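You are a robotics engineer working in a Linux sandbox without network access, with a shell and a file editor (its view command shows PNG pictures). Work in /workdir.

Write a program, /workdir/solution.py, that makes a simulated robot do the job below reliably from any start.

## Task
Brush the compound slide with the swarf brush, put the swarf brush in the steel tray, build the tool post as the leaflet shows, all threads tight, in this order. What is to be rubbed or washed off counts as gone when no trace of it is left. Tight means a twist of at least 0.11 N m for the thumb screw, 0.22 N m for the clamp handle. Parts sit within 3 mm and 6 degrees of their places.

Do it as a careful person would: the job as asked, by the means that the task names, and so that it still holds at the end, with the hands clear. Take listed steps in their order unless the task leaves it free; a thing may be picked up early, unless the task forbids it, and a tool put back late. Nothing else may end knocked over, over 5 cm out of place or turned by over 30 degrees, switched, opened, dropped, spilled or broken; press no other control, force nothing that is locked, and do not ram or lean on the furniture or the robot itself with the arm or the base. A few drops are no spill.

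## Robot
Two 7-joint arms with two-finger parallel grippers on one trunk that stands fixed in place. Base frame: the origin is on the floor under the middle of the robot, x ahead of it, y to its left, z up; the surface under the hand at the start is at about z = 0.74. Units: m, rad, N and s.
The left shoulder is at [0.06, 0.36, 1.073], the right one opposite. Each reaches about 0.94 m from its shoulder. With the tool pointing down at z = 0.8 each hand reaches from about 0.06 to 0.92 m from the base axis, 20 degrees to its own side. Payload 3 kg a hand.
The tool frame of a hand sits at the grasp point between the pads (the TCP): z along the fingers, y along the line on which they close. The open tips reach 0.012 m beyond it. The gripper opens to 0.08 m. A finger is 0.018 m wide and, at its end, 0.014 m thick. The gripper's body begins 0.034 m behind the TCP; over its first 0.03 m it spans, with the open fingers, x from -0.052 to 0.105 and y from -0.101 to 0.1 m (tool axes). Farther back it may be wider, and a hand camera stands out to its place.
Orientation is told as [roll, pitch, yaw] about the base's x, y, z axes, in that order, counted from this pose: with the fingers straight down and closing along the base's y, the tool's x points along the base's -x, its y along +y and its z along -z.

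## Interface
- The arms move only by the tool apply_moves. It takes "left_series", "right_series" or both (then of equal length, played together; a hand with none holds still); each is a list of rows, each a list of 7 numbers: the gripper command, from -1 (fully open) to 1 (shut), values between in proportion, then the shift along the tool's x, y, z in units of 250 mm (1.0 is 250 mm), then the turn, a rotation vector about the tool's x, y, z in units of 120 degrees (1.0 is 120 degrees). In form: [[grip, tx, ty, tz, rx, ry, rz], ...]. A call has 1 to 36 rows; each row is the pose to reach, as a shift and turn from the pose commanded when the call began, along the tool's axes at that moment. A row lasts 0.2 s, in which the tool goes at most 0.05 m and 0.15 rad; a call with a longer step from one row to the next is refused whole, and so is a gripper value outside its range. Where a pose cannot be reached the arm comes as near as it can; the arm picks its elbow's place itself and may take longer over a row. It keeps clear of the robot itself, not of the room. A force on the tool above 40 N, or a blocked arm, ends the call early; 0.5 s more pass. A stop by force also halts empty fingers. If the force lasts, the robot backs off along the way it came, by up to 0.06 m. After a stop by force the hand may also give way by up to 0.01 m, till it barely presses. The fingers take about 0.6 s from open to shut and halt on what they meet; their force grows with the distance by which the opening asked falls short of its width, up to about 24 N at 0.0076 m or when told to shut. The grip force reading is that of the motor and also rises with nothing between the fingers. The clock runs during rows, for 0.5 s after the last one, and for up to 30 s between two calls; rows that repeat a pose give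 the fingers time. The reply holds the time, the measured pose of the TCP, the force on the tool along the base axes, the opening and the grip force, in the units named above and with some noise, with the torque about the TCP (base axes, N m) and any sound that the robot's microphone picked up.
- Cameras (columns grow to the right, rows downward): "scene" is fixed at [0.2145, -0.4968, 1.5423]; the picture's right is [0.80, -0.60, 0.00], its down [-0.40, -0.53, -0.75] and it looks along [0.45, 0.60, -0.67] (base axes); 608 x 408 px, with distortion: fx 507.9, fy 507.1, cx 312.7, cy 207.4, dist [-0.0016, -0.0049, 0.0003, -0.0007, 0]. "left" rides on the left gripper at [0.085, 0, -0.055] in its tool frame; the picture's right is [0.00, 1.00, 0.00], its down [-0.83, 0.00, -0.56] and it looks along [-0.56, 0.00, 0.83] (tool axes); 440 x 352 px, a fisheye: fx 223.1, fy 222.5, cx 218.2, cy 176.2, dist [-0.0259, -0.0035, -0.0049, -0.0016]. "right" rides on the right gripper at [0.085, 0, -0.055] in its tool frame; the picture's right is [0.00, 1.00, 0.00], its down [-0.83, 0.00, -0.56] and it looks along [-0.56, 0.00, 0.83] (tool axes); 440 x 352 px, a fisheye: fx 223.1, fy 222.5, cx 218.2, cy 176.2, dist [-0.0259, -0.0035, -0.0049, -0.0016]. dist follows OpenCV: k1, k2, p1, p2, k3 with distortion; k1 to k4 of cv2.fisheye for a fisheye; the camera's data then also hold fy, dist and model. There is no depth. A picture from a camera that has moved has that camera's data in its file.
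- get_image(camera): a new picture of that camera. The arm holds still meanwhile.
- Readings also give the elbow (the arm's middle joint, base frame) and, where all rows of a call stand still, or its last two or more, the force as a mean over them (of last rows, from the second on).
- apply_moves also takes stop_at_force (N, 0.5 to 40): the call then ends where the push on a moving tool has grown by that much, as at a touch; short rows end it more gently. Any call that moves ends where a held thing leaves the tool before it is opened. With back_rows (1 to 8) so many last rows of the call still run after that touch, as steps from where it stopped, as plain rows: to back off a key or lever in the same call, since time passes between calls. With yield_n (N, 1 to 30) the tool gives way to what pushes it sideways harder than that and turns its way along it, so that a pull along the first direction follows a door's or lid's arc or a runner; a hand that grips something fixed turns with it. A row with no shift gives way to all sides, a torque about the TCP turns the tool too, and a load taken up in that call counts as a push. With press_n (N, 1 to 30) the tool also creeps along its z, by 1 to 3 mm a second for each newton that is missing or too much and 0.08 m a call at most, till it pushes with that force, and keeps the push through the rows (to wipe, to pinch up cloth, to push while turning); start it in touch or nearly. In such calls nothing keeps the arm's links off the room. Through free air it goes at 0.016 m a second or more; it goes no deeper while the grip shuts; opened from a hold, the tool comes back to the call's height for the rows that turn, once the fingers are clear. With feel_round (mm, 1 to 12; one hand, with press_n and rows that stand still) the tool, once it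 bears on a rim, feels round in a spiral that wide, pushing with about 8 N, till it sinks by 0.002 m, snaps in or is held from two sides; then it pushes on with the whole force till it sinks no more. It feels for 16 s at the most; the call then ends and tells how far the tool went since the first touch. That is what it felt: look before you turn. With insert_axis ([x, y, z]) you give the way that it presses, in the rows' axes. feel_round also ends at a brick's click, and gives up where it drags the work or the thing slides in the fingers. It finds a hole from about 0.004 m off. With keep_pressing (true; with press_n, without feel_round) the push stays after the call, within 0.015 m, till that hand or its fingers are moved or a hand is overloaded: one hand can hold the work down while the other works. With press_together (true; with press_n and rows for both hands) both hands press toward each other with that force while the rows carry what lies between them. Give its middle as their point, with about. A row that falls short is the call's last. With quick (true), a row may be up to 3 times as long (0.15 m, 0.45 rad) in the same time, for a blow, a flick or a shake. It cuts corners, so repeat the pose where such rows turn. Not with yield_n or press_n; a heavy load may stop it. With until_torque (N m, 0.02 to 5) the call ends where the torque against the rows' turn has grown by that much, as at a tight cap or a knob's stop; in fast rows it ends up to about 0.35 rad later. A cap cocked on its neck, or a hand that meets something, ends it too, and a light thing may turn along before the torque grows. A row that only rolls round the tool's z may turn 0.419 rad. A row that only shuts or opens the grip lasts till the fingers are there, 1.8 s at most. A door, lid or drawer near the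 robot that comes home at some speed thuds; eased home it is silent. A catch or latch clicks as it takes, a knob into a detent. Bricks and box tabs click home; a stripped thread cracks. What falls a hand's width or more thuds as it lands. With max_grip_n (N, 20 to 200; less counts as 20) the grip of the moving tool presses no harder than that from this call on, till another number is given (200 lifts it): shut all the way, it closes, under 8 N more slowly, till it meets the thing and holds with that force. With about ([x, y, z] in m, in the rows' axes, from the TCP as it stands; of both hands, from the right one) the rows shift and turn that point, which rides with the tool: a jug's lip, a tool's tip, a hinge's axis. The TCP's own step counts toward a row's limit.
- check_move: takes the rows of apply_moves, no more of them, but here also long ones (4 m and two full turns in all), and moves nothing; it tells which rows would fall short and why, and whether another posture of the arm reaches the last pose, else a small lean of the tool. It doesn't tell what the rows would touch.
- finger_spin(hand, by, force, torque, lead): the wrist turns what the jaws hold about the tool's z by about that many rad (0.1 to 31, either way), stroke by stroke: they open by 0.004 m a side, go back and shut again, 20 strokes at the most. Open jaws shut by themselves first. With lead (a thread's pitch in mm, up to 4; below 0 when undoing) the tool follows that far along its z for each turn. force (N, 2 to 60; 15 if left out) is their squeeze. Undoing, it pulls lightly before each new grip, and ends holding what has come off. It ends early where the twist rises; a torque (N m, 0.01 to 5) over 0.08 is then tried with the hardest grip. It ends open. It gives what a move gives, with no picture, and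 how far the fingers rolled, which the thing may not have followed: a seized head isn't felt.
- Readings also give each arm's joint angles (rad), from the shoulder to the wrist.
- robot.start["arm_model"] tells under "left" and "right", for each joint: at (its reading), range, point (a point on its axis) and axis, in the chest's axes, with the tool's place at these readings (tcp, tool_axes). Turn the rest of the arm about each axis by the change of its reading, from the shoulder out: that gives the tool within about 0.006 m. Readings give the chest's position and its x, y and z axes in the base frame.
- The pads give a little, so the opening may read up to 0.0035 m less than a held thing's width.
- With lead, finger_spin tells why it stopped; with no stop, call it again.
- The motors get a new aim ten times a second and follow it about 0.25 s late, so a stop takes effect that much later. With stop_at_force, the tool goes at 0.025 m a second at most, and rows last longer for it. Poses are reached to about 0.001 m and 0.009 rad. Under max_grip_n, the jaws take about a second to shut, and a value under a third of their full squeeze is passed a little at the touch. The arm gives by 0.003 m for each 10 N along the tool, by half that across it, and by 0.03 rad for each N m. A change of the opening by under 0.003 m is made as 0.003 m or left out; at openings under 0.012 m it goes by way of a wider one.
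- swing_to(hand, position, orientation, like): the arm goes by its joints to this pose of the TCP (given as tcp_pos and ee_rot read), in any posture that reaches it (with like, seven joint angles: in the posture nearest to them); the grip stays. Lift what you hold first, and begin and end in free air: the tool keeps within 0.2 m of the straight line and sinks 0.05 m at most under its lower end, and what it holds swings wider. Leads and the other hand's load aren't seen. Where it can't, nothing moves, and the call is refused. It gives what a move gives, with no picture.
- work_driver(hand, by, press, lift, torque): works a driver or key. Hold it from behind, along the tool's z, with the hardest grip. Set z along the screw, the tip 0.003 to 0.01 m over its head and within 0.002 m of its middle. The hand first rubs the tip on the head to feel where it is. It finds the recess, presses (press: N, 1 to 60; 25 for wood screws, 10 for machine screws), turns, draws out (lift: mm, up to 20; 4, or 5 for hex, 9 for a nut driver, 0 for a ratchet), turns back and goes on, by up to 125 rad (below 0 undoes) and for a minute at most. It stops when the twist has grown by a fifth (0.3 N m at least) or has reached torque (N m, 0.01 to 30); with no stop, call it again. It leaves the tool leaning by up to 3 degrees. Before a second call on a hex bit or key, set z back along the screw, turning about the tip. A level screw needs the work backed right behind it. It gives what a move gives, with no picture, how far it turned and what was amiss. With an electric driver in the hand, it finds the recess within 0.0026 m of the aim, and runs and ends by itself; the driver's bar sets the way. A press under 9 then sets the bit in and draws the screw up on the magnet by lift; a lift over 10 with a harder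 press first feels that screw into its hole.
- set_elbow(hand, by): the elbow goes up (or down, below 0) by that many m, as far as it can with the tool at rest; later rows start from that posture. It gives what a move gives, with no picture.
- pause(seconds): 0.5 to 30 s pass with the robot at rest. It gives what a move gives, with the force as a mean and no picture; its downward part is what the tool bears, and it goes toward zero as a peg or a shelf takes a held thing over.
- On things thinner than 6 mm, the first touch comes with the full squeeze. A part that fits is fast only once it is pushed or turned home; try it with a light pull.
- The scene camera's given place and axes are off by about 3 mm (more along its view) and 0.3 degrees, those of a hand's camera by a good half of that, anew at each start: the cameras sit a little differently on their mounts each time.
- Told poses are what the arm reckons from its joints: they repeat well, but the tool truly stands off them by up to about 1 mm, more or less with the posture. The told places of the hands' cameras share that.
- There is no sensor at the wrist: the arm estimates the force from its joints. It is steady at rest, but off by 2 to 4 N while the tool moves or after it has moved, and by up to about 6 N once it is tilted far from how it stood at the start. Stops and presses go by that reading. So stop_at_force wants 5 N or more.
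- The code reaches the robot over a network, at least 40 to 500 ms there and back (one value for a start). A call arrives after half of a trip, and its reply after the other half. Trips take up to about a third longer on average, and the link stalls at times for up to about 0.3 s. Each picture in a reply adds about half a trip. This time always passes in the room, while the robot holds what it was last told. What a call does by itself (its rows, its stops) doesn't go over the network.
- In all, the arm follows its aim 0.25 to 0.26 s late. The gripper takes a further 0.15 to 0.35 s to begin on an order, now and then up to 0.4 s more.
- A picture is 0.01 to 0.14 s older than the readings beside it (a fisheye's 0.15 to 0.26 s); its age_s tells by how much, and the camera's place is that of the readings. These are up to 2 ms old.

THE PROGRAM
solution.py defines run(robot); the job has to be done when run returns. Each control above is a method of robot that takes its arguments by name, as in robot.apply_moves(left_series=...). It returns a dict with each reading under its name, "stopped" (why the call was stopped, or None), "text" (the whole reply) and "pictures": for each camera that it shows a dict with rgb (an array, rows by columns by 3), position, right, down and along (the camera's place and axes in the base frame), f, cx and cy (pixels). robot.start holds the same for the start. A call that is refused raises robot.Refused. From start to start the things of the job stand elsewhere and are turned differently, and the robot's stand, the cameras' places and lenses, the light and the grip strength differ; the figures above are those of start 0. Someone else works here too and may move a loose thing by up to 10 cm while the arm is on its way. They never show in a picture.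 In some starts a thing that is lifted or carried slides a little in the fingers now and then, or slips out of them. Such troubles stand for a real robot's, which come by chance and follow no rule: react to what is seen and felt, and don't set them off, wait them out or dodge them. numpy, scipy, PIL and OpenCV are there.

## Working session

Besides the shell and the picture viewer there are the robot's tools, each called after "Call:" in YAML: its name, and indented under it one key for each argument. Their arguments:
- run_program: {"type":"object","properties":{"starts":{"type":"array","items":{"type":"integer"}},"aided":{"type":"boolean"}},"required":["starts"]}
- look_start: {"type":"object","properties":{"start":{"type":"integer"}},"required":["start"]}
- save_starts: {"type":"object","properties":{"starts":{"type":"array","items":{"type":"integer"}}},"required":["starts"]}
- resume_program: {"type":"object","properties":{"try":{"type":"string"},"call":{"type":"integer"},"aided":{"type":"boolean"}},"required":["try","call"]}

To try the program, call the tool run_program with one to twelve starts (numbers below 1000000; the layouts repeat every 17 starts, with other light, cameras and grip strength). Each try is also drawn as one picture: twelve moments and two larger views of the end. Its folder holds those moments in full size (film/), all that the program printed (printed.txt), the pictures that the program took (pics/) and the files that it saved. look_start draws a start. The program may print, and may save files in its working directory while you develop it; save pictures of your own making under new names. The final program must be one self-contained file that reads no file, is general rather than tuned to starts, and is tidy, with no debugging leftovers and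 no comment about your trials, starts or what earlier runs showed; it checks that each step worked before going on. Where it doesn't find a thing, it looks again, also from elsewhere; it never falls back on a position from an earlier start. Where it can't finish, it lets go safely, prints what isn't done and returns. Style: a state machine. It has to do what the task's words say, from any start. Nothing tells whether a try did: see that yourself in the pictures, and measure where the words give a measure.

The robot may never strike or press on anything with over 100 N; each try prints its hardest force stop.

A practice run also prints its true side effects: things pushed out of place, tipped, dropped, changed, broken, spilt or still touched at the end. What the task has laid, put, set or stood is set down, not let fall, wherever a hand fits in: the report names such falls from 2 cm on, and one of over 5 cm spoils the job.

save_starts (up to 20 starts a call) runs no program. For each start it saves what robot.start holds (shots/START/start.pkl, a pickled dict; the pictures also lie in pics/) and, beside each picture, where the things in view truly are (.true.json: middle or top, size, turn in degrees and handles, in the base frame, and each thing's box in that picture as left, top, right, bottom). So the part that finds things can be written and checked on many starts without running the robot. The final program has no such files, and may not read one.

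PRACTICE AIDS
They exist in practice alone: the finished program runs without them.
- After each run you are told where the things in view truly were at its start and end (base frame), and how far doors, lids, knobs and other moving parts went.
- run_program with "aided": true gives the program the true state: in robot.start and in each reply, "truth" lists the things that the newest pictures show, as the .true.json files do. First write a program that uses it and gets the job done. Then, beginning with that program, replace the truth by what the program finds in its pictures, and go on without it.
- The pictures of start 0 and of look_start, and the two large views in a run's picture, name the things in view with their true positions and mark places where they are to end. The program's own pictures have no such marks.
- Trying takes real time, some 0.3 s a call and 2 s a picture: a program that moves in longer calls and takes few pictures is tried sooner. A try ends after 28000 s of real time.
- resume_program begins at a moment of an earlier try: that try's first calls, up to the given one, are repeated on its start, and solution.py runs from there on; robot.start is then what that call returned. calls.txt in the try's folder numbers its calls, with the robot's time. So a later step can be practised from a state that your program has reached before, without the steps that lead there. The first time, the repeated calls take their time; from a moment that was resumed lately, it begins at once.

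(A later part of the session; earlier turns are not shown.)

```bash
cd /workdir && cat src/b* ; cat /tmp/x_tight.py; cat tools/turns.py; cat tools/build.py; cat tools/hooks.py
```

```text
# ---------------------------------------------------------------- the things of the job

@dataclass(eq=False)
class Kind:
    """The build of one sort of thing, in its own frame: z up when it stands as it is meant to.

    It rests on a flat top at the tilts in rests, and may be met at those in leans; a tilt is about y, or a
    pair about y and x. It looks the same again after a turn of repeat about z, which is 0 for round things.
    """
    name: str
    shapes: list
    spacing: float = 3.0
    rests: tuple = (0,)
    leans: tuple = ()
    repeat: float = 360

    @cached_property
    def creases(self):
        """The sharp edges, without those where a shape runs flush into another of its look."""
        kept = []
        for shape in self.shapes:
            rows, alike = shape.creases(self.spacing), [other for other in self.shapes if other.look == shape.look]
            points, _, first, second = rows.transpose(1, 0, 2)
            ahead, left, right = (np.min([other.distance(points + 0.3 * way) for other in alike], 0) < 0
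                                  for way in (first + second, first - second, second - first))
            kept.append(rows[ahead | ~(left | right) | (dot(first, second) > 0.5)])
        return np.concatenate(kept)

    @cached_property
    def skin(self):
        """Surface points, their normals and the look at each."""
        patches = [shape.skin(self.spacing) for shape in self.shapes]
        looks = np.concatenate([shape.looks_at(rows[:, 0]) for shape, rows in zip(self.shapes, patches)])
        points, normals = np.concatenate(patches).transpose(1, 0, 2)
        bare = np.min([shape.distance(points + 0.3 * unit(normals)) for shape in self.shapes], 0) > 0
        return points[bare], normals[bare], looks[bare]

    @cached_property
    def radius(self):
        return max(norm(shape.corners()).max() for shape in self.shapes)


@dataclass(eq=False)
class Thing:
    kind: Kind
    pose: np.ndarray

    @property
    def place(self):
        return self.pose[:3, 3]

    def shapes(self):
        return [shape.moved(self.pose) for shape in self.kind.shapes]

    def outline(self, eye):
        """Rows of point, tangent and two normals along all lines that may show as edges."""
        eye = point_in(inv(self.pose), eye)
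        rows = np.concatenate([self.kind.creases] + [s.limbs(eye, self.kind.spacing) for s in self.kind.shapes])
        rows = rows @ self.pose[:3, :3].T
        rows[:, 0] += self.place
        return rows


def board_shapes():
    shapes = [block((-140, 140), (-360, 360), (-15, 0), 'board'),
              block((-99, -71), (-125.6, 34.4), (0, 15.5), 'fixture', [(*at, 4.1) for at in RACK_HOLES]),
              block((-99, -71), (-169.6, -141.6), (0, 7.5), 'fixture', [(*PIN_STAND, 4.2)]),
              post((0, 9), 5.7, 'fixture', at=HANDLE_PEG)]
    shapes += [post((0, 8), 5.1, 'fixture', at=at) for at in PEGS]
    for x, y in itertools.product((-1, 1), repeat=2):
        shapes += [block((25 + 14 * x, 25 + 44 * x), (-10.3 + 74 * y, -10.3 + 84 * y), (0, 5.5), 'fixture'),
                   block((25 + 34 * x, 25 + 44 * x), (-10.3 + 54 * y, -10.3 + 74 * y), (0, 5.5), 'fixture')]
    for (x, y), along in itertools.product(((35, 231.5), (40, -200.3)), (-25, 25)):
        shapes.append(block((x + along - 4, x + along + 4), (y - 13, y + 13), (0, 7), 'fixture'))
    return shapes + [block((-105.5, -64.5), (y - 4, y + 4), (0, 6), 'fixture') for y in (122, 227)]


def turning_tool(colour):
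    return Kind(f'{colour} tool', [block((-52, 44), (-6, 6), (-6, 6), colour),
                                   block((44, 56), (-5, 6), (-6, 5), 'tip')], 4)


RACK_HOLES = [(-85, 20.4), (-85, -23.6), (-85, -67.6), (-85, -111.6)]
PIN_STAND = (-85, -155.6)
PEGS = [(-85, -205.6), (-85, -257.8), (-85, -312.6)]
HANDLE_PEG = (21.3, -275.2)
HANDLE_BALL = (70, 0, 26)
PIN_HOLE = (-19, -19)
SCREW_HOLES = [(22.5, 22.5), (-22.5, -22.5), (22.5, -22.5), (-22.5, 22.5)]
TABLE_TOP = -15

TABLE = Kind('table', [block((-200, 400), (-800, 800), (-50, TABLE_TOP), 'table')], 50)
LEAFLET = Kind('leaflet', [block((-211, 211), (0, 302), (-2, 0), 'paper').moved(foot @ turn('x', 62))
                           for foot in (turn('z', -90), shift(284) @ turn('z', 90))], 12)
BOARD = Kind('board', board_shapes(), 7)
TRAY = Kind('tray', [block((-136, 136), (-37, 37), (0, 4), 'tray')]
            + [block((-130, 130), (34 * side, 37 * side), (4, 18), 'tray') for side in (-1, 1)]
            + [block((133 * side, 136 * side), (-31, 31), (4, 18), 'tray') for side in (-1, 1)], 8, repeat=180)
SLIDE = Kind('compound slide', [
    block((-105, 45), (-35, 35), (-13, 0), 'slide', [(*PIN_HOLE, 4.2)]),
    block((-101, 41), (-30.5, 30.5), (-26, -13), 'dark'),
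    post((0, 70.5), 6, 'chrome'),
    rod((-105, 0, -12), (-121.5, 0, -12), 12, 'chrome'),
    block((-135, -129), (-29, 29), (-16.5, -7.5), 'chrome'),
    rod((-135, 22.3, -12), (-165, 22.3, -12), 4, 'chrome')], 5)
BRUSH = Kind('swarf brush', [
    block((-104, 6), (-4.6, 4.6), (-5, 5), 'green'),
    *flanks([(-104, 4.6), (-86, 9.7), (-41, 7), (-13, 8.2), (6, 17.6)], (-5, 5), 'green'),
    block((6, 19), (-17.6, 17.6), (-5, 5), 'green'),
    block((19, 46), (-18.5, 18.5), (-7, 7), 'ferrule'),
    block((46, 98), (-18, 18), (-6, 6), 'bristle')], 4)
PIN = Kind('index pin', [post((-10.5, 10.5), 3.6, 'chrome')], 1.6, (0, 90), (45,), 0)
SLEEVE = Kind('centre sleeve', [post((-20.5, 20.5), 9.6, 'brass', 6.4)], 3, (0, 90), (25, 65), 0)
TURRET = Kind('tool turret', [
    block((-29, 29), (-29, 29), (7, 21), 'dark', [(0, 0, 10.1)] + [(*at, 4) for at in SCREW_HOLES]),
    block((-16, 16), (-16, 16), (-10, 7), 'dark'),
    block((-29, 29), (-29, 29), (-21, -10), 'dark', [(0, 0, 10.1)])],
    4, (0,), (15,), 90)
RED_TOOL, BLUE_TOOL = turning_tool('red'), turning_tool('blue')
SCREW = Kind('thumb screw', [post((-5.6, 5.4), 8.7, 'chrome'), post((-35.5, -5.6), 3.6, 'dark')],
             2.5, (0, 80.2, 180), (50, 65, 95, 110), 0)
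WASHER = Kind('thrust washer', [post((-1.7, 1.7), 12.8, 'brass', 6.1)], 2.5, (0,), (25, 50), 0)
COLLAR = Kind('spacing collar', [post((-6.8, 6.8), 11.6, 'chrome', 6.3)], 2.5, (0, 90), (22, 45, 68), 0)
HANDLE = Kind('clamp handle', [
    post((-18, 0), 13.7, 'dark'),
    post((0, 18), 12.1, 'dark'),
    rod((12, 0, 10.9), (62, 0, 23.2), 3.4, 'chrome'),
    ball(HANDLE_BALL, 9.7, 'dark')], 3, (), (5, 40, (0, 90), (0, -90), (-9, 90), (-9, -90)))
LYING = ((3, 90), (3, -90))
REVERSIBLE = (PIN, SLEEVE, WASHER, COLLAR)

# Where the board's holes and pegs hold parts upright.
STANDS = {SCREW: [shift(*at, 36) for at in RACK_HOLES], PIN: [shift(*PIN_STAND, 10.5)],
          SLEEVE: [shift(*PEGS[0], 20.5)], WASHER: [shift(*PEGS[1], 8.6)], COLLAR: [shift(*PEGS[2], 7)],
          HANDLE: [shift(*HANDLE_PEG, 19)]}
_sd = Job.screw_down
def _yaw(self, arm, screw):
    self.look_from(arm, arm.pose); return _true(screw)
def _screw_down(self):
    seat, screw = self.unproven
    nxt = _sd(self)
    if len(self.tight) in (1, 4):
        pick, run = self.plan_grip(screw, lambda *s: np.zeros(s), threaded=True)
        a = _yaw(self, pick.arm, screw)
        self.reach(pick.arm, pick.hand, pick.opening); self.grip_anew(pick, screw); self.stroke(pick.arm, screw.place, run); self.let_go(pick.arm, pick.opening)
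        trace('TIGHTCHECK', a, '->', _yaw(self, pick.arm, screw))
    return nxt
Job.screw_down = _screw_down
import sys,re
for r in sys.argv[1:]:
    L=open(r+'/log.txt').read().split('\n'); out=[]; last=None; st=''
    for i,l in enumerate(L):
        if '====' in l: st=l.split()[3]
        m=re.search(r'seat (thumb screw|clamp handle)',l)
        if m and 'truth' in L[i+1]:
            y=re.search(r'yaw \S+/(\S+) z (\S+)',L[i+1])
            if not y: continue
            if st=='FIT': last=float(y[1]),y[2]
            elif st in('SCREW_DOWN','CLAMP') and last: out.append(f"{m[1][-6:]} {((last[0]-float(y[1]))+180)%360-180:.0f} z {last[1]}->{y[2]}")
    print(r,' | '.join(out))
"""build.py [final | <run folder> <call>]"""
import sys,glob,re
src=''.join(open(f).read() for f in sorted(glob.glob('/workdir/src/[a-y]_*.py')))
if sys.argv[1:2]==['final']:
    src=re.sub(r'(?m)^ *(trace|seen|offered|enter|swarfed)\(.*\n','',src)
else:
    res=f"'/workdir/runs/{sys.argv[1]}/state{int(sys.argv[2]):04d}.pkl'" if len(sys.argv)>2 and sys.argv[1]!='-' else 'None'
    src+=open('/workdir/tools/hooks.py').read()+f'RESUME={res}\n'+(open(sys.argv[3]).read() if len(sys.argv)>3 else '')
compile(src,'solution.py','exec'); open('/workdir/solution.py','w').write(src); print(len(src.split('\n')),'lines')


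# ================= development hooks (not part of the final program)
import pickle, time, os, sys, traceback
np.set_printoptions(precision=2, suppress=True, linewidth=200)
_log = open('log.txt', 'w'); _D = dict(n=0, t=0.0, truth=[], seen=0, t0=time.time())
def trace(*a):
    print(f"[{_D['n']} {_D['t']:.0f}s]", *[np.round(x, 2) if isinstance(x, (np.ndarray, float)) else x for x in a], file=_log, flush=True)
def offered(*a): pass
_SW = []
def swarfed(light, band):
    _SW.append(np.vstack([np.exp(light) * 1.5, 128 + band * 900]).clip(0, 255).astype(np.uint8)); cv2.imwrite('sw.png', np.hstack(_SW))
def notes(text): return ' | '.join(l for l in text.split('\n') if not l.startswith(('left_', 'right_', 'chest', 'time')) and 'joints allow' not in l)[:300]
_NAMES = {'steel tray': 'tray', 'blue turning tool': 'blue tool', 'red turning tool': 'red tool'}
_MID = {'thumb screw': (0, 0, -15), 'compound slide': (-60, 0, 22.3), 'tray': (0, 0, 9), 'swarf brush': (-30, 0, 0), 'blue tool': (3, 0, 0), 'red tool': (3, 0, 0), 'clamp handle': (33, 0, 9)}
def _true(t):
    c = point_in(t.pose, _MID.get(t.kind.name, (0, 0, 0))); best = None
    for x in _D['truth']:
        if _NAMES.get(x['name'], x['name']) == t.kind.name and 'centre' in x:
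            e = c - np.array(x['centre']) * 1000
            if best is None or norm(e) < norm(best[0]): best = (e, x)
    return '' if best is None else f"err {best[0].round(1)} tilt {angle_between(t.pose[:3, 2], UP):.0f}/{best[1].get('tilt')} yaw {heading(t.pose):.0f}/{best[1].get('yaw')} z {best[1]['centre'][2]} {best[1].get('now', '')}"
def truth_of(arm, t): return ''
def seen(tag, views, things, scene):
    ims = []
    for v in views[:4]:
        c = v.project(things[0].place); half = int(np.clip(things[0].kind.radius * 1.3 * 223 / norm(v.eye - things[0].place), 40, 130)); s = 160 / half
        M = np.array([[s, 0, -(c[0] - half) * s], [0, s, -(c[1] - half) * s]])
        im = cv2.warpAffine(v.rgb.astype(np.uint8), M, (320, 320), flags=cv2.INTER_CUBIC)
        for t in things:
            for u in v.project(find_edges(v, t, scene + things, 2).points) @ M[:, :2].T + M[:, 2]: cv2.circle(im, (int(u[0] * 8), int(u[1] * 8)), 6, (0, 255, 255), -1, cv2.LINE_AA, 3)
        ims.append(im)
    cv2.imwrite(f"v{_D['n']:04d}_{tag}_{things[0].kind.name.split()[-1]}_{_D['seen']}.png", np.hstack(ims)[:, :, ::-1]); _D['seen'] += 1
    if _D['truth']: trace('     truth', things[0].kind.name, _true(things[0]))
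_view = Arm.view; _meta = open('views.pkl', 'wb')
def _logged_view(arm, picture=None):
    v = _view(arm, picture)
    pickle.dump(dict(n=_D['n'], side=arm.side, told=v.told, rgb=cv2.imencode('.png', v.rgb.round().astype(np.uint8))[1], hand=arm.pose, opening=arm.opening, hold=arm.hold, load=arm.load and arm.load.kind.name, lens=arm.lens.pose, truth=_D['truth']), _meta); _meta.flush()
    return v
Arm.view = _logged_view
class _Spy:
    def __init__(s, robot): s.robot, s.start, s.Refused = robot, robot.start, robot.Refused
    def __getattr__(s, name):
        def call(**k):
            r = getattr(s.robot, name)(**k); _D['n'] += 1; _D['t'] = r.get('time', _D['t']) or _D['t']
            if name == 'get_image' and r.get('truth'): _D['truth'] = r['truth']['things'] if isinstance(r['truth'], dict) else r['truth']
            if name != 'get_image' and (any(w in r['text'] for w in ('out of reach', 'other arm', 'sound', 'heard', 'microphone')) or r['stopped'] and 'stop_at_force' not in k and 'feel_round' not in k): trace('   !!', r['stopped'], notes(r['text']))
            return r
        return call
_SHARED = {f'k{k.name}': k for k in globals().copy().values() if isinstance(k, Kind)} | {f's{i}': s for i, s in enumerate(SEATS)}
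class _P(pickle.Pickler):
    def persistent_id(s, o):
        if isinstance(o, _Spy): return 'robot'
        return next((n for n, x in _SHARED.items() if x is o), None) if isinstance(o, (Kind, Seat)) else None
    def reducer_override(s, o):
        if isinstance(o, type) and o.__name__ in globals() and globals()[o.__name__] is o and o.__module__ == __name__: return eval, (f'__import__("builtins")._G["{o.__name__}"]',)
        return NotImplemented
import builtins; builtins._G = globals()
def enter(job, state):
    trace('====', state.name, (job.open_seat().kind.name if job.bench and job.open_seat() else ''), f"real {time.time() - _D['t0']:.0f}s")
    with open(f"state{_D['n']:04d}.pkl", 'wb') as f: _P(f).dump((job.__dict__, state.name))
def run(robot):
    spy = _Spy(robot)
    try:
        if RESUME:
            u = pickle.Unpickler(open(RESUME, 'rb')); u.persistent_load = lambda n: spy if n == 'robot' else _SHARED[n]
            job = Job.__new__(Job); d, name = u.load(); job.__dict__.update(d); _D['n'] = int(RESUME[-8:-4])
            Job.orient = lambda self: State[name]; globals().get('experiment', Job.run)(job)
        else: Job(spy).run()
    except Exception:
        trace(traceback.format_exc()); raise
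    trace('END', f"real {time.time() - _D['t0']:.0f}s")
```

```bash
cd /workdir; ls runs | tail -40; grep -l finger_spin runs/*/calls.txt | head
```

```text
018_start26
019_start27
019_start28
019_start29
019_start30
019_start31
019_start32
019_start33
020_start0
021_start0
022_start0
023_start0
023_start1
023_start3
023_start5
024_start3
025_start3
026_start3
027_start0
027_start1
027_start3
027_start5
028_start0
028_start10
028_start12
028_start5
029_start5
030_start5
031_start34
031_start35
031_start36
031_start38
032_start40
032_start41
032_start42
032_start45
032_start46
032_start47
032_start48
032_start49
runs/014_start0/calls.txt
runs/015_start0/calls.txt
runs/016_start0/calls.txt
runs/029_start5/calls.txt
runs/030_start5/calls.txt
```

```bash
cd /workdir && grep -n "TIGHTCHECK" runs/032*/log.txt | cut -c1-220; grep -n -A26 "==== SCREW_DOWN" runs/032_start42/log.txt | cut -c1-170 | head -70
```

```text
runs/032_start40/log.txt:288:[402 1000s] TIGHTCHECK err [ 0.2 -0.3 -0.3] tilt 0/0 yaw 35/-24.0 z 0.825  -> err [-0.8 -0.3 -0.3] tilt 0/0 yaw 35/-31.0 z 0.825 
runs/032_start40/log.txt:633:[788 1968s] TIGHTCHECK err [ 0.1  0.5 -0.4] tilt 0/0 yaw 34/12.0 z 0.825  -> err [-0.9 -0.5 -0.4] tilt 0/0 yaw 34/0.0 z 0.825 
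runs/032_start41/log.txt:305:[414 960s] TIGHTCHECK err [-0.3  1.2 -0.4] tilt 0/0 yaw 87/85.0 z 0.825  -> err [-0.3  0.2 -0.4] tilt 0/0 yaw 87/80.0 z 0.825 
runs/032_start41/log.txt:610:[795 1845s] TIGHTCHECK err [-0.5 -1.  -0.5] tilt 0/0 yaw 86/159.0 z 0.825  -> err [ 0.5 -2.  -0.5] tilt 0/0 yaw 86/155.0 z 0.825 
runs/032_start42/log.txt:219:[302 673s] TIGHTCHECK err [-0.5  0.7 -0.3] tilt 0/0 yaw 87/152.0 z 0.825  -> err [-0.5 -1.3 -0.3] tilt 0/0 yaw 87/143.0 z 0.825 
runs/032_start42/log.txt:430:[546 1176s] TIGHTCHECK err [-0.2  0.3 -0.4] tilt 0/0 yaw 90/97.0 z 0.825  -> err [ 1.8 -1.7 -0.4] tilt 0/0 yaw 90/81.0 z 0.825 
runs/032_start45/log.txt:216:[302 671s] TIGHTCHECK err [-0.2  0.2 -0.3] tilt 0/0 yaw 88/120.0 z 0.825  -> err [-0.2 -1.8 -0.3] tilt 0/0 yaw 88/111.0 z 0.825 
runs/032_start45/log.txt:435:[561 1319s] TIGHTCHECK err [ 0.6 -0.2 -0.4] tilt 0/0 yaw 87/-143.0 z 0.825  -> err [ 1.6 -2.2 -0.4] tilt 0/0 yaw 87/-155.0 z 0.825 
runs/032_start46/log.txt:221:[301 744s] TIGHTCHECK err [-0.6 -0.3 -0.4] tilt 0/0 yaw 87/73.0 z 0.825  -> err [-1.6 -1.3 -0.4] tilt 0/0 yaw 87/55.0 z 0.825 
runs/032_start46/log.txt:464:[572 1417s] TIGHTCHECK err [ 0.6 -0.  -0.4] tilt 0/0 yaw 92/-113.0 z 0.825  -> err [ 1.6 -2.  -0.4] tilt 0/0 yaw 92/-122.0 z 0.825 
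runs/032_start47/log.txt:304:[397 864s] TIGHTCHECK err [ 0.4  0.  -0.3] tilt 0/0 yaw 92/159.0 z 0.825  -> err [-0.6 -1.  -0.3] tilt 0/0 yaw 92/150.0 z 0.825 
runs/032_start47/log.txt:578:[698 1591s] TIGHTCHECK err [ 0.6 -0.  -0.3] tilt 0/0 yaw 89/96.0 z 0.825  -> err [ 1.6 -2.  -0.3] tilt 0/0 yaw 89/87.0 z 0.825 
runs/032_start48/log.txt:248:[340 759s] TIGHTCHECK err [-0.1  0.8 -0.3] tilt 0/0 yaw 87/121.0 z 0.825  -> err [-1.1 -1.2 -0.3] tilt 0/0 yaw 87/112.0 z 0.825 
runs/032_start48/log.txt:560:[741 1702s] TIGHTCHECK err [ 1.1  0.1 -0.3] tilt 0/0 yaw 88/-127.0 z 0.825  -> err [ 1.1 -0.9 -0.3] tilt 0/0 yaw 88/-135.0 z 0.825 
runs/032_start49/log.txt:317:[430 1027s] TIGHTCHECK err [-1.5 -1.1 -0.3] tilt 0/0 yaw 87/147.0 z 0.825  -> err [-2.5 -2.1 -0.3] tilt 0/0 yaw 87/137.0 z 0.825 
runs/032_start49/log.txt:711:[894 2240s] TIGHTCHECK err [-1.4  0.3 -0.4] tilt 0/0 yaw 91/156.0 z 0.825  -> err [ 0.6 -2.7 -0.4] tilt 0/0 yaw 91/142.0 z 0.825 
168:[243 550s] ==== SCREW_DOWN thumb screw real 742s
169-[243 550s] plan stroke left 3.71 tilt 0.02 run 90 opening 31.1 [-0.  0.  3.] 180.0
170-[248 567s] reached  [-0.27 -0.51  0.09]
171-[249 568s] grip thumb screw 16.4 [ 0.3 -1.  -0.2]
172-[250 570s] stroke 0.6 90 89.9 torque [ 0.09 -0.14 -0.03] force [-0.4 -0.7 -0.9]
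173-[251 572s] grip thumb screw 16.8 [-0.3 -0.4  0. ]
174-[252 574s] stroke 0.6 90 90.01 torque [0.1  0.05 0.01] force [ 1.7 -2.7 -0.7]
175-[253 577s] grip thumb screw 16.4 [-0.7 -0.7 -0.1]
176-[254 579s] stroke 0.6 90 90.18 torque [ 0.08  0.1  -0.08] force [-0.4 -1.5 -0.3]
177-[255 581s] grip thumb screw 16.8 [-0.3 -0.3 -0.3]
178-[256 583s] stroke 0.6 90 90.01 torque [ 0.06 -0.01 -0.04] force [-1.2 -1.   0.9]
179-[257 586s] grip thumb screw 16.8 [ 0.1  0.3 -0.3]
180-[258 588s] stroke 0.6 90 90.01 torque [-0.01 -0.01  0.07] force [ 1.4 -1.8 -0.2]
181-[259 590s] grip thumb screw 16.8 [1.2 0.4 0.9]
182-[260 592s] stroke 0.6 90 90.24 torque [-0.05 -0.11 -0.07] force [-1.1 -0.5 -1.1]
183-[261 595s] grip thumb screw 16.8 [-0.3 -0.7  0. ]
184-[262 596s] stroke 0.6 90 90.18 torque [0.01 0.01 0.13] force [ 1.8 -2.6 -0.5]
185-[263 600s] grip thumb screw 16.8 [-0.2 -0.2 -0.1]
186-[264 601s] stroke 0.6 90 89.9 torque [0.   0.01 0.03] force [ 1.5 -2.1 -0.4]
187-[265 604s] grip thumb screw 16.8 [-1.4 -0.6  0.5]
188-[266 606s] stroke 0.6 90 89.95 torque [0.11 0.   0.01] force [-0.5 -1.9  0.9]
189-[267 609s] grip thumb screw 16.8 [-0.6  1.5 -0.6]
190-[268 610s] stroke 0.6 90 90.07 torque [0.31 0.09 0.02] force [ 0.4 -1.2 -0.8]
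191-[269 613s] grip thumb screw 16.8 [-0.9 -0.5  0.7]
192-[270 615s] stroke 0.6 90 89.73 torque [0.1  0.05 0.  ] force [-1.  -1.1 -1.4]
193-[271 618s] grip thumb screw 16.8 [-1.4  0.  -0.2]
194-[272 619s] stroke 0.6 90 90.01 torque [0.03 0.08 0.05] force [-0.4 -0.2  0.1]
--
251:[350 773s] ==== SCREW_DOWN thumb screw real 1176s
252-[350 773s] plan stroke left 4.01 tilt 0.02 run 90 opening 27.2 [-0.  0.  3.] 180.0
253-[355 790s] reached  [-0.64 -0.46 -0.08]
254-[356 791s] grip thumb screw 16.8 [ 0.7 -1.   0.5]
255-[357 793s] stroke 0.6 90 90.24 torque [ 0.01  0.07 -0.03] force [ 0.4 -0.3  0. ]
256-[358 795s] grip thumb screw 16.8 [0.3 1.5 0.6]
257-[359 797s] stroke 0.6 90 90.18 torque [ 0.04  0.14 -0.05] force [ 0.5 -0.1  0.1]
258-[360 800s] grip thumb screw 16.8 [-0.1  1.5 -0.1]
259-[361 802s] stroke 0.6 90 90.07 torque [-0.04 -0.11 -0.07] force [-0.6  0.5 -0.1]
260-[362 804s] grip thumb screw 16.8 [-0.2  1.  -1. ]
261-[363 806s] stroke 0.6 90 90.13 torque [ 0.03 -0.06  0.  ] force [-0.7 -0.9 -0.2]
262-[364 809s] grip thumb screw 16.8 [-1.5  1.1  1.4]
263-[365 810s] stroke 0.6 90 90.18 torque [-0.12 -0.1  -0.05] force [ 0.1  1.1 -0.6]
264-[366 813s] grip thumb screw 16.8 [-1.1  0.7  0.7]
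265-[367 815s] stroke 0.6 90 90.13 torque [0.03 0.12 0.01] force [0.8 0.5 0.7]
266-[368 818s] grip thumb screw 16.8 [-0.4  1.2  0.3]
267-[369 819s] stroke 0.6 90 90.13 torque [ 0.01 -0.1   0.07] force [-1.   0.5 -0.5]
268-[370 822s] grip thumb screw 16.8 [ 0.7  0.9 -0.8]
269-[371 824s] stroke 0.6 90 90.01 torque [0.17 0.09 0.07] force [-0.4 -1.7 -0.6]
270-[372 826s] grip thumb screw 16.8 [ 1.7  1.4 -0.2]
271-[373 828s] stroke 0.6 90 90.13 torque [ 0.07 -0.03 -0.03] force [ 0.  -0.6 -0.1]
272-[374 831s] grip thumb screw 16.8 [0.6 1.3 0.6]
273-[375 832s] stroke 0.6 90 90.01 torque [ 0.11 -0.03 -0.05] force [-1.1 -1.4 -0.4]
274-[376 835s] grip thumb screw 16.8 [-0.2  0.9  0.7]
275-[377 837s] stroke 0.6 90 90.18 torque [ 0.14  0.01 -0.01] force [ 0.4 -0.1  0.4]
276-[378 840s] grip thumb screw 16.8 [-1.   1.8  1.1]
277-[379 841s] stroke 0.6 90 90.24 torque [-0.01  0.09  0.1 ] force [ 0.  -0.4 -0.8]
--
315:[420 925s] ==== SCREW_DOWN thumb screw real 1516s
316-[420 925s] plan stroke left 2.01 tilt 0.01 run 90 opening 27.2 [-0.  0.  3.] 180.0
317-[424 935s] reached  [ 0.12  0.26 -0.19]
318-[425 936s] grip thumb screw 16.8 [ 1.2 -0.2  0.9]
319-[426 938s] stroke 0.6 90 90.37 torque [-0.02  0.07  0.03] force [-0.1 -1.2 -1. ]
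320-[427 941s] grip thumb screw 16.8 [ 2.4  0.6 -0.2]
321-[428 942s] stroke 0.6 90 90.02 torque [-0.02 -0.12  0.02] force [-0.9 -0.5 -0.1]
322-[429 945s] grip thumb screw 16.8 [ 0.4 -0.1  0.7]
323-[430 947s] stroke 0.6 90 90.19 torque [-0.08  0.05 -0.08] force [0.4 0.  0.6]
324-[431 950s] grip thumb screw 16.8 [ 1.4 -0.8  2.1]
325-[432 951s] stroke 0.6 90 90.02 torque [0.02 0.2  0.05] force [ 1.3 -0.6  0.6]
326-[433 954s] grip thumb screw 16.8 [ 1.3 -0.3  0. ]
327-[434 956s] stroke 0.6 90 90.25 torque [-0.04  0.    0.03] force [-0.9  0.3 -1. ]
328-[435 959s] grip thumb screw 16.8 [-0.2  0.3 -0.4]
```

```bash
cd /workdir && sed -n 195,222p runs/032_start42/log.txt | cut -c1-150; grep -h "finger_spin" runs/029_start5/calls.txt runs/030_start5/calls.txt | cut -c1-250 | head; tail -32 runs/030_start5/log.txt | cut -c1-220; ls /tmp/x_*.py
```

```text
[273 622s] grip thumb screw 16.8 [0.1 0.8 0.1]
[274 624s] stroke 0.6 90 89.95 torque [ 0.09  0.   -0.15] force [ 0.1 -0.6 -0.7]
[275 626s] grip thumb screw 16.8 [-0.9  0.9  0.6]
[276 628s] stroke 0.6 90 90.01 torque [ 0.28 -0.02  0.  ] force [-0.7 -1.8 -0.3]
[277 631s] grip thumb screw 16.8 [ 0.4  0.3 -1.1]
[278 633s] stroke 0.6 90 90.01 torque [ 0.03  0.   -0.16] force [ 1.7 -2.3 -0.5]
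[279 635s] grip thumb screw 16.8 [ 0.2 -0.7 -1. ]
[280 637s] stroke 0.6 90 89.95 torque [-0.01  0.04  0.05] force [ 0.4 -1.7 -0.8]
[281 640s] grip thumb screw 16.4 [ 0.3  0.3 -0.3]
[282 642s] stroke 0.6 90 89.5 torque [ 0.04 -0.11  0.26] force [0.5 2.6 1.5]
[283 645s] grip thumb screw 16.8 [-1.2  1.7 -0.1]
[284 646s]    !! stopped in row 2 (left hand): the torque grew by the amount asked; the commanded pose is now the measured one stopped in row 2 (left 
[284 646s] stroke 0.11 90 1.6 torque [-0.14 -0.07 -0.05] force [-4.1  1.8 -0.1]
[285 647s] grip thumb screw 16.8 [-2.2 -0.5 -0.3]
[286 648s]    !! stopped in row 2 (left hand): the torque grew by the amount asked; the commanded pose is now the measured one stopped in row 2 (left 
[286 648s] stroke 0.11 90 6.82 torque [-0.03  0.05  0.01] force [-4.3 -0.8 -1.4]
[290 654s] confirm tool turret 0.61 0.17 [-0.16  0.25 -0.    0.   -0.   -3.79]
[290 654s]      truth tool turret err [-0.2 -0.  -0. ] tilt 0/0 yaw 87/177.0 z 0.802 
[290 654s] seat thumb screw 0.69 -0.26 [-0.05  0.03  0.2   0.02  0.03  0.  ]
[290 654s]      truth thumb screw err [-0.5  0.7 -0.1] tilt 0/0 yaw 87/152.0 z 0.825 
[290 654s] plan stroke left 1.71 tilt 0.02 run 90 opening 31.1 [-0.  0.  3.] 180.0
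[296 664s] reached  [ 0.09 -0.25  0.69]
[297 666s] grip thumb screw 16.8 [0.4 0.  0.1]
[298 668s] stroke 0.6 90 89.9 torque [ 0.12 -0.02  0.01] force [ 2.   0.  -0.3]
[302 673s] TIGHTCHECK err [-0.5  0.7 -0.3] tilt 0/0 yaw 87/152.0 z 0.825  -> err [-0.5 -1.3 -0.3] tilt 0/0 yaw 87/143.0 z 0.825 
[302 673s] ==== ALIGN thumb screw real 1059s
[309 684s] confirm tool turret 0.66 0.27 [-0.46 -0.27 -0.   -0.   -0.   -2.49]
[309 684s]      truth tool turret err [-0.7 -0.3 -0. ] tilt 0/0 yaw 84/175.0 z 0.802 
534 1033.5 s finger_spin
537 1049.3 s finger_spin
540 1058.0 s finger_spin
543 1066.3 s finger_spin
546 1074.3 s finger_spin
549 1089.1 s finger_spin
552 1096.8 s finger_spin
555 1104.8 s finger_spin
558 1112.8 s finger_spin
561 1120.7 s finger_spin
[1113 1846s] push 28.5 -28.1 F 16.96 give 10.17 (-53.0, [0.778, 0.106, 0.872], '', [('compound', [0.764, 0.072, 0.806], -90.0), ('tool tur', [0.765, 0.132, 0.805], 0.0), ('red turn', [0.751, 0.106, 0.8], 95.0)]) 
[1115 1847s] push 30.0 -29.62 F 18.54 give 10.17 (-53.0, [0.777, 0.106, 0.873], '', [('compound', [0.764, 0.072, 0.807], -90.0), ('tool tur', [0.764, 0.132, 0.805], 0.0), ('red turn', [0.75, 0.106, 0.8], 95.0)]) 
[1117 1849s] push 31.5 -31.09 F 17.74 give 9.15 (-54.0, [0.774, 0.106, 0.873], '', [('compound', [0.763, 0.072, 0.807], -90.0), ('tool tur', [0.763, 0.132, 0.806], 0.0), ('red turn', [0.75, 0.106, 0.8], 95.0)]) 
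[1119 1850s] push 33.0 -32.93 F 12.0 give 5.8 (-54.0, [0.77, 0.106, 0.875], '', [('compound', [0.761, 0.072, 0.808], -90.0), ('tool tur', [0.762, 0.132, 0.807], 0.0), ('red turn', [0.748, 0.106, 0.8], 95.0)]) 
[1121 1851s] push 34.5 -34.42 F 10.38 give 6.07 (-54.0, [0.769, 0.105, 0.875], '', [('compound', [0.76, 0.072, 0.808], -90.0), ('tool tur', [0.761, 0.132, 0.807], 0.0), ('red turn', [0.748, 0.106, 0.801], 95.0)]) 
[1123 1853s] push 36.0 -35.99 F 9.4 give 5.88 (-54.0, [0.767, 0.105, 0.875], '', [('compound', [0.76, 0.072, 0.809], -90.0), ('tool tur', [0.761, 0.132, 0.807], 0.0), ('red turn', [0.747, 0.106, 0.801], 95.0)]) 
[1125 1854s] push 37.5 -37.35 F 8.64 give 5.25 (-55.0, [0.766, 0.105, 0.876], '', [('compound', [0.759, 0.072, 0.809], -90.0), ('tool tur', [0.76, 0.132, 0.808], 0.0), ('red turn', [0.747, 0.106, 0.801], 95.0)]) 
[1127 1855s] push 39.0 -39.14 F 9.03 give 5.68 (-55.0, [0.765, 0.105, 0.876], '', [('compound', [0.759, 0.072, 0.809], -90.0), ('tool tur', [0.76, 0.132, 0.808], 0.0), ('red turn', [0.746, 0.106, 0.801], 95.0)]) 
[1129 1857s] push 40.5 -40.49 F 8.89 give 6.03 (-55.0, [0.764, 0.105, 0.876], '', [('compound', [0.759, 0.072, 0.809], -90.0), ('tool tur', [0.759, 0.132, 0.808], 0.0), ('red turn', [0.746, 0.106, 0.801], 95.0)]) 
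[1131 1858s] push 42.0 -41.97 F 8.03 give 5.6 (-55.0, [0.763, 0.105, 0.876], '', [('compound', [0.758, 0.072, 0.81], -90.0), ('tool tur', [0.759, 0.132, 0.808], 0.0), ('red turn', [0.746, 0.106, 0.801], 95.0)]) 
[1133 1859s] push 43.5 -43.38 F 8.99 give 5.48 (-56.0, [0.761, 0.105, 0.877], '', [('compound', [0.757, 0.072, 0.81], -90.0), ('tool tur', [0.758, 0.132, 0.808], 0.0), ('red turn', [0.745, 0.106, 0.801], 95.0)]) 
[1135 1860s] push 45.0 -44.7 F 9.88 give 5.17 (-56.0, [0.76, 0.105, 0.877], '', [('compound', [0.757, 0.072, 0.81], -90.0), ('tool tur', [0.758, 0.132, 0.809], 0.0), ('red turn', [0.745, 0.106, 0.801], 95.0)]) 
[1137 1862s] push 46.5 -46.63 F 9.16 give 3.66 (-56.0, [0.756, 0.105, 0.878], '', [('compound', [0.755, 0.072, 0.811], -90.0), ('tool tur', [0.756, 0.132, 0.809], 0.0), ('red turn', [0.735, 0.106, 0.799], 95.0)]) 
[1139 1863s] push 48.0 -48.03 F 7.97 give 4.17 (-56.0, [0.755, 0.105, 0.878], '', [('compound', [0.755, 0.072, 0.811], -90.0), ('tool tur', [0.756, 0.132, 0.81], 0.0), ('red turn', [0.722, 0.106, 0.795], 93.0)]) 
[1141 1864s] push 49.5 -49.72 F 8.48 give 3.49 (-57.0, [0.753, 0.105, 0.878], '', [('compound', [0.754, 0.072, 0.811], -90.0), ('tool tur', [0.755, 0.132, 0.81], 0.0), ('red turn', [0.722, 0.106, 0.795], 93.0)]) 
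[1143 1866s] push 51.0 -51.21 F 6.72 give 2.66 (-57.0, [0.75, 0.105, 0.878], '', [('compound', [0.753, 0.071, 0.811], -90.0), ('tool tur', [0.754, 0.132, 0.81], 0.0), ('red turn', [0.722, 0.106, 0.795], 94.0)]) 
[1145 1867s] push 52.5 -52.45 F 7.34 give 2.51 (-57.0, [0.749, 0.105, 0.878], '', [('compound', [0.752, 0.071, 0.812], -90.0), ('tool tur', [0.753, 0.132, 0.81], 0.0), ('red turn', [0.722, 0.106, 0.795], 94.0)]) 
[1147 1868s] push 54.0 -54.02 F 7.88 give 2.29 (-57.0, [0.747, 0.105, 0.879], '', [('compound', [0.751, 0.071, 0.812], -90.0), ('tool tur', [0.752, 0.132, 0.811], 0.0), ('red turn', [0.722, 0.106, 0.795], 94.0)]) 
[1149 1870s] push 55.5 -55.83 F 6.63 give 2.06 (-57.0, [0.745, 0.105, 0.879], '', [('compound', [0.751, 0.071, 0.812], -90.0), ('tool tur', [0.752, 0.132, 0.811], 0.0), ('red turn', [0.722, 0.106, 0.795], 94.0)]) 
[1151 1871s] push 57.0 -57.11 F 7.26 give 1.58 (-58.0, [0.743, 0.105, 0.879], '', [('compound', [0.75, 0.071, 0.812], -90.0), ('tool tur', [0.751, 0.132, 0.811], 0.0), ('red turn', [0.722, 0.106, 0.795], 94.0)]) 
[1153 1872s] push 58.5 -58.69 F 4.55 give 1.73 (-58.0, [0.741, 0.105, 0.879], '', [('compound', [0.749, 0.071, 0.813], -90.0), ('tool tur', [0.75, 0.132, 0.811], 0.0), ('red turn', [0.722, 0.106, 0.795], 94.0)]) 
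[1155 1874s] push 60.0 -60.26 F 4.74 give 1.55 (-58.0, [0.74, 0.105, 0.879], '', [('compound', [0.748, 0.071, 0.813], -90.0), ('tool tur', [0.75, 0.132, 0.811], 0.0), ('red turn', [0.722, 0.106, 0.795], 94.0)]) 
[1157 1875s] push 61.5 -61.75 F 3.66 give 1.68 (-58.0, [0.738, 0.105, 0.879], '', [('compound', [0.748, 0.071, 0.813], -90.0), ('tool tur', [0.749, 0.132, 0.812], 0.0), ('red turn', [0.722, 0.106, 0.795], 94.0)]) 
[1159 1876s] push 63.0 -63.18 F 3.97 give 1.4 (-58.0, [0.736, 0.105, 0.879], '', [('compound', [0.747, 0.072, 0.813], -90.0), ('tool tur', [0.748, 0.132, 0.812], 0.0), ('red turn', [0.722, 0.106, 0.795], 94.0)]) 
[1161 1878s] push 64.5 -64.62 F 4.65 give 1.34 (-58.0, [0.734, 0.105, 0.879], '', [('compound', [0.746, 0.072, 0.813], -90.0), ('tool tur', [0.747, 0.132, 0.812], 0.0), ('red turn', [0.722, 0.106, 0.795], 94.0)]) 
[1163 1879s] push 66.0 -66.42 F 6.86 give 1.52 (-58.0, [0.733, 0.105, 0.879], '', [('compound', [0.745, 0.072, 0.813], -90.0), ('tool tur', [0.747, 0.132, 0.812], 0.0), ('red turn', [0.722, 0.106, 0.795], 94.0)]) 
[1165 1880s] push 67.5 -67.55 F 5.93 give 1.13 (-59.0, [0.731, 0.105, 0.879], '', [('compound', [0.745, 0.072, 0.813], -90.0), ('tool tur', [0.746, 0.132, 0.812], 0.0), ('red turn', [0.722, 0.106, 0.795], 94.0)]) 
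[1167 1882s] push 69.0 -69.03 F 6.61 give 1.36 (-59.0, [0.73, 0.105, 0.879], '', [('compound', [0.744, 0.072, 0.813], -90.0), ('tool tur', [0.745, 0.132, 0.812], 0.0), ('red turn', [0.722, 0.106, 0.795], 94.0)]) 
[1169 1883s] push 70.5 -70.76 F 5.94 give 1.32 (-59.0, [0.728, 0.105, 0.879], '', [('compound', [0.743, 0.072, 0.813], -90.0), ('tool tur', [0.745, 0.132, 0.812], 0.0), ('red turn', [0.722, 0.106, 0.795], 94.0)]) 
[1171 1884s] backed [ 3.9 -0.8  3.7] (-58.0, [0.738, 0.105, 0.879], '', [('compound', [0.748, 0.072, 0.813], -90.0), ('tool tur', [0.749, 0.132, 0.812], 0.0), ('red turn', [0.722, 0.106, 0.794], 94.0)])
[1174 1907s] waited (-56.0, [0.781, 0.105, 0.872], '', [('compound', [0.768, 0.072, 0.806], -91.0), ('tool tur', [0.769, 0.132, 0.805], 0.0), ('red turn', [0.726, 0.106, 0.795], 94.0)])
[1174 1907s] END real 2221s
/tmp/x_tight.py
```

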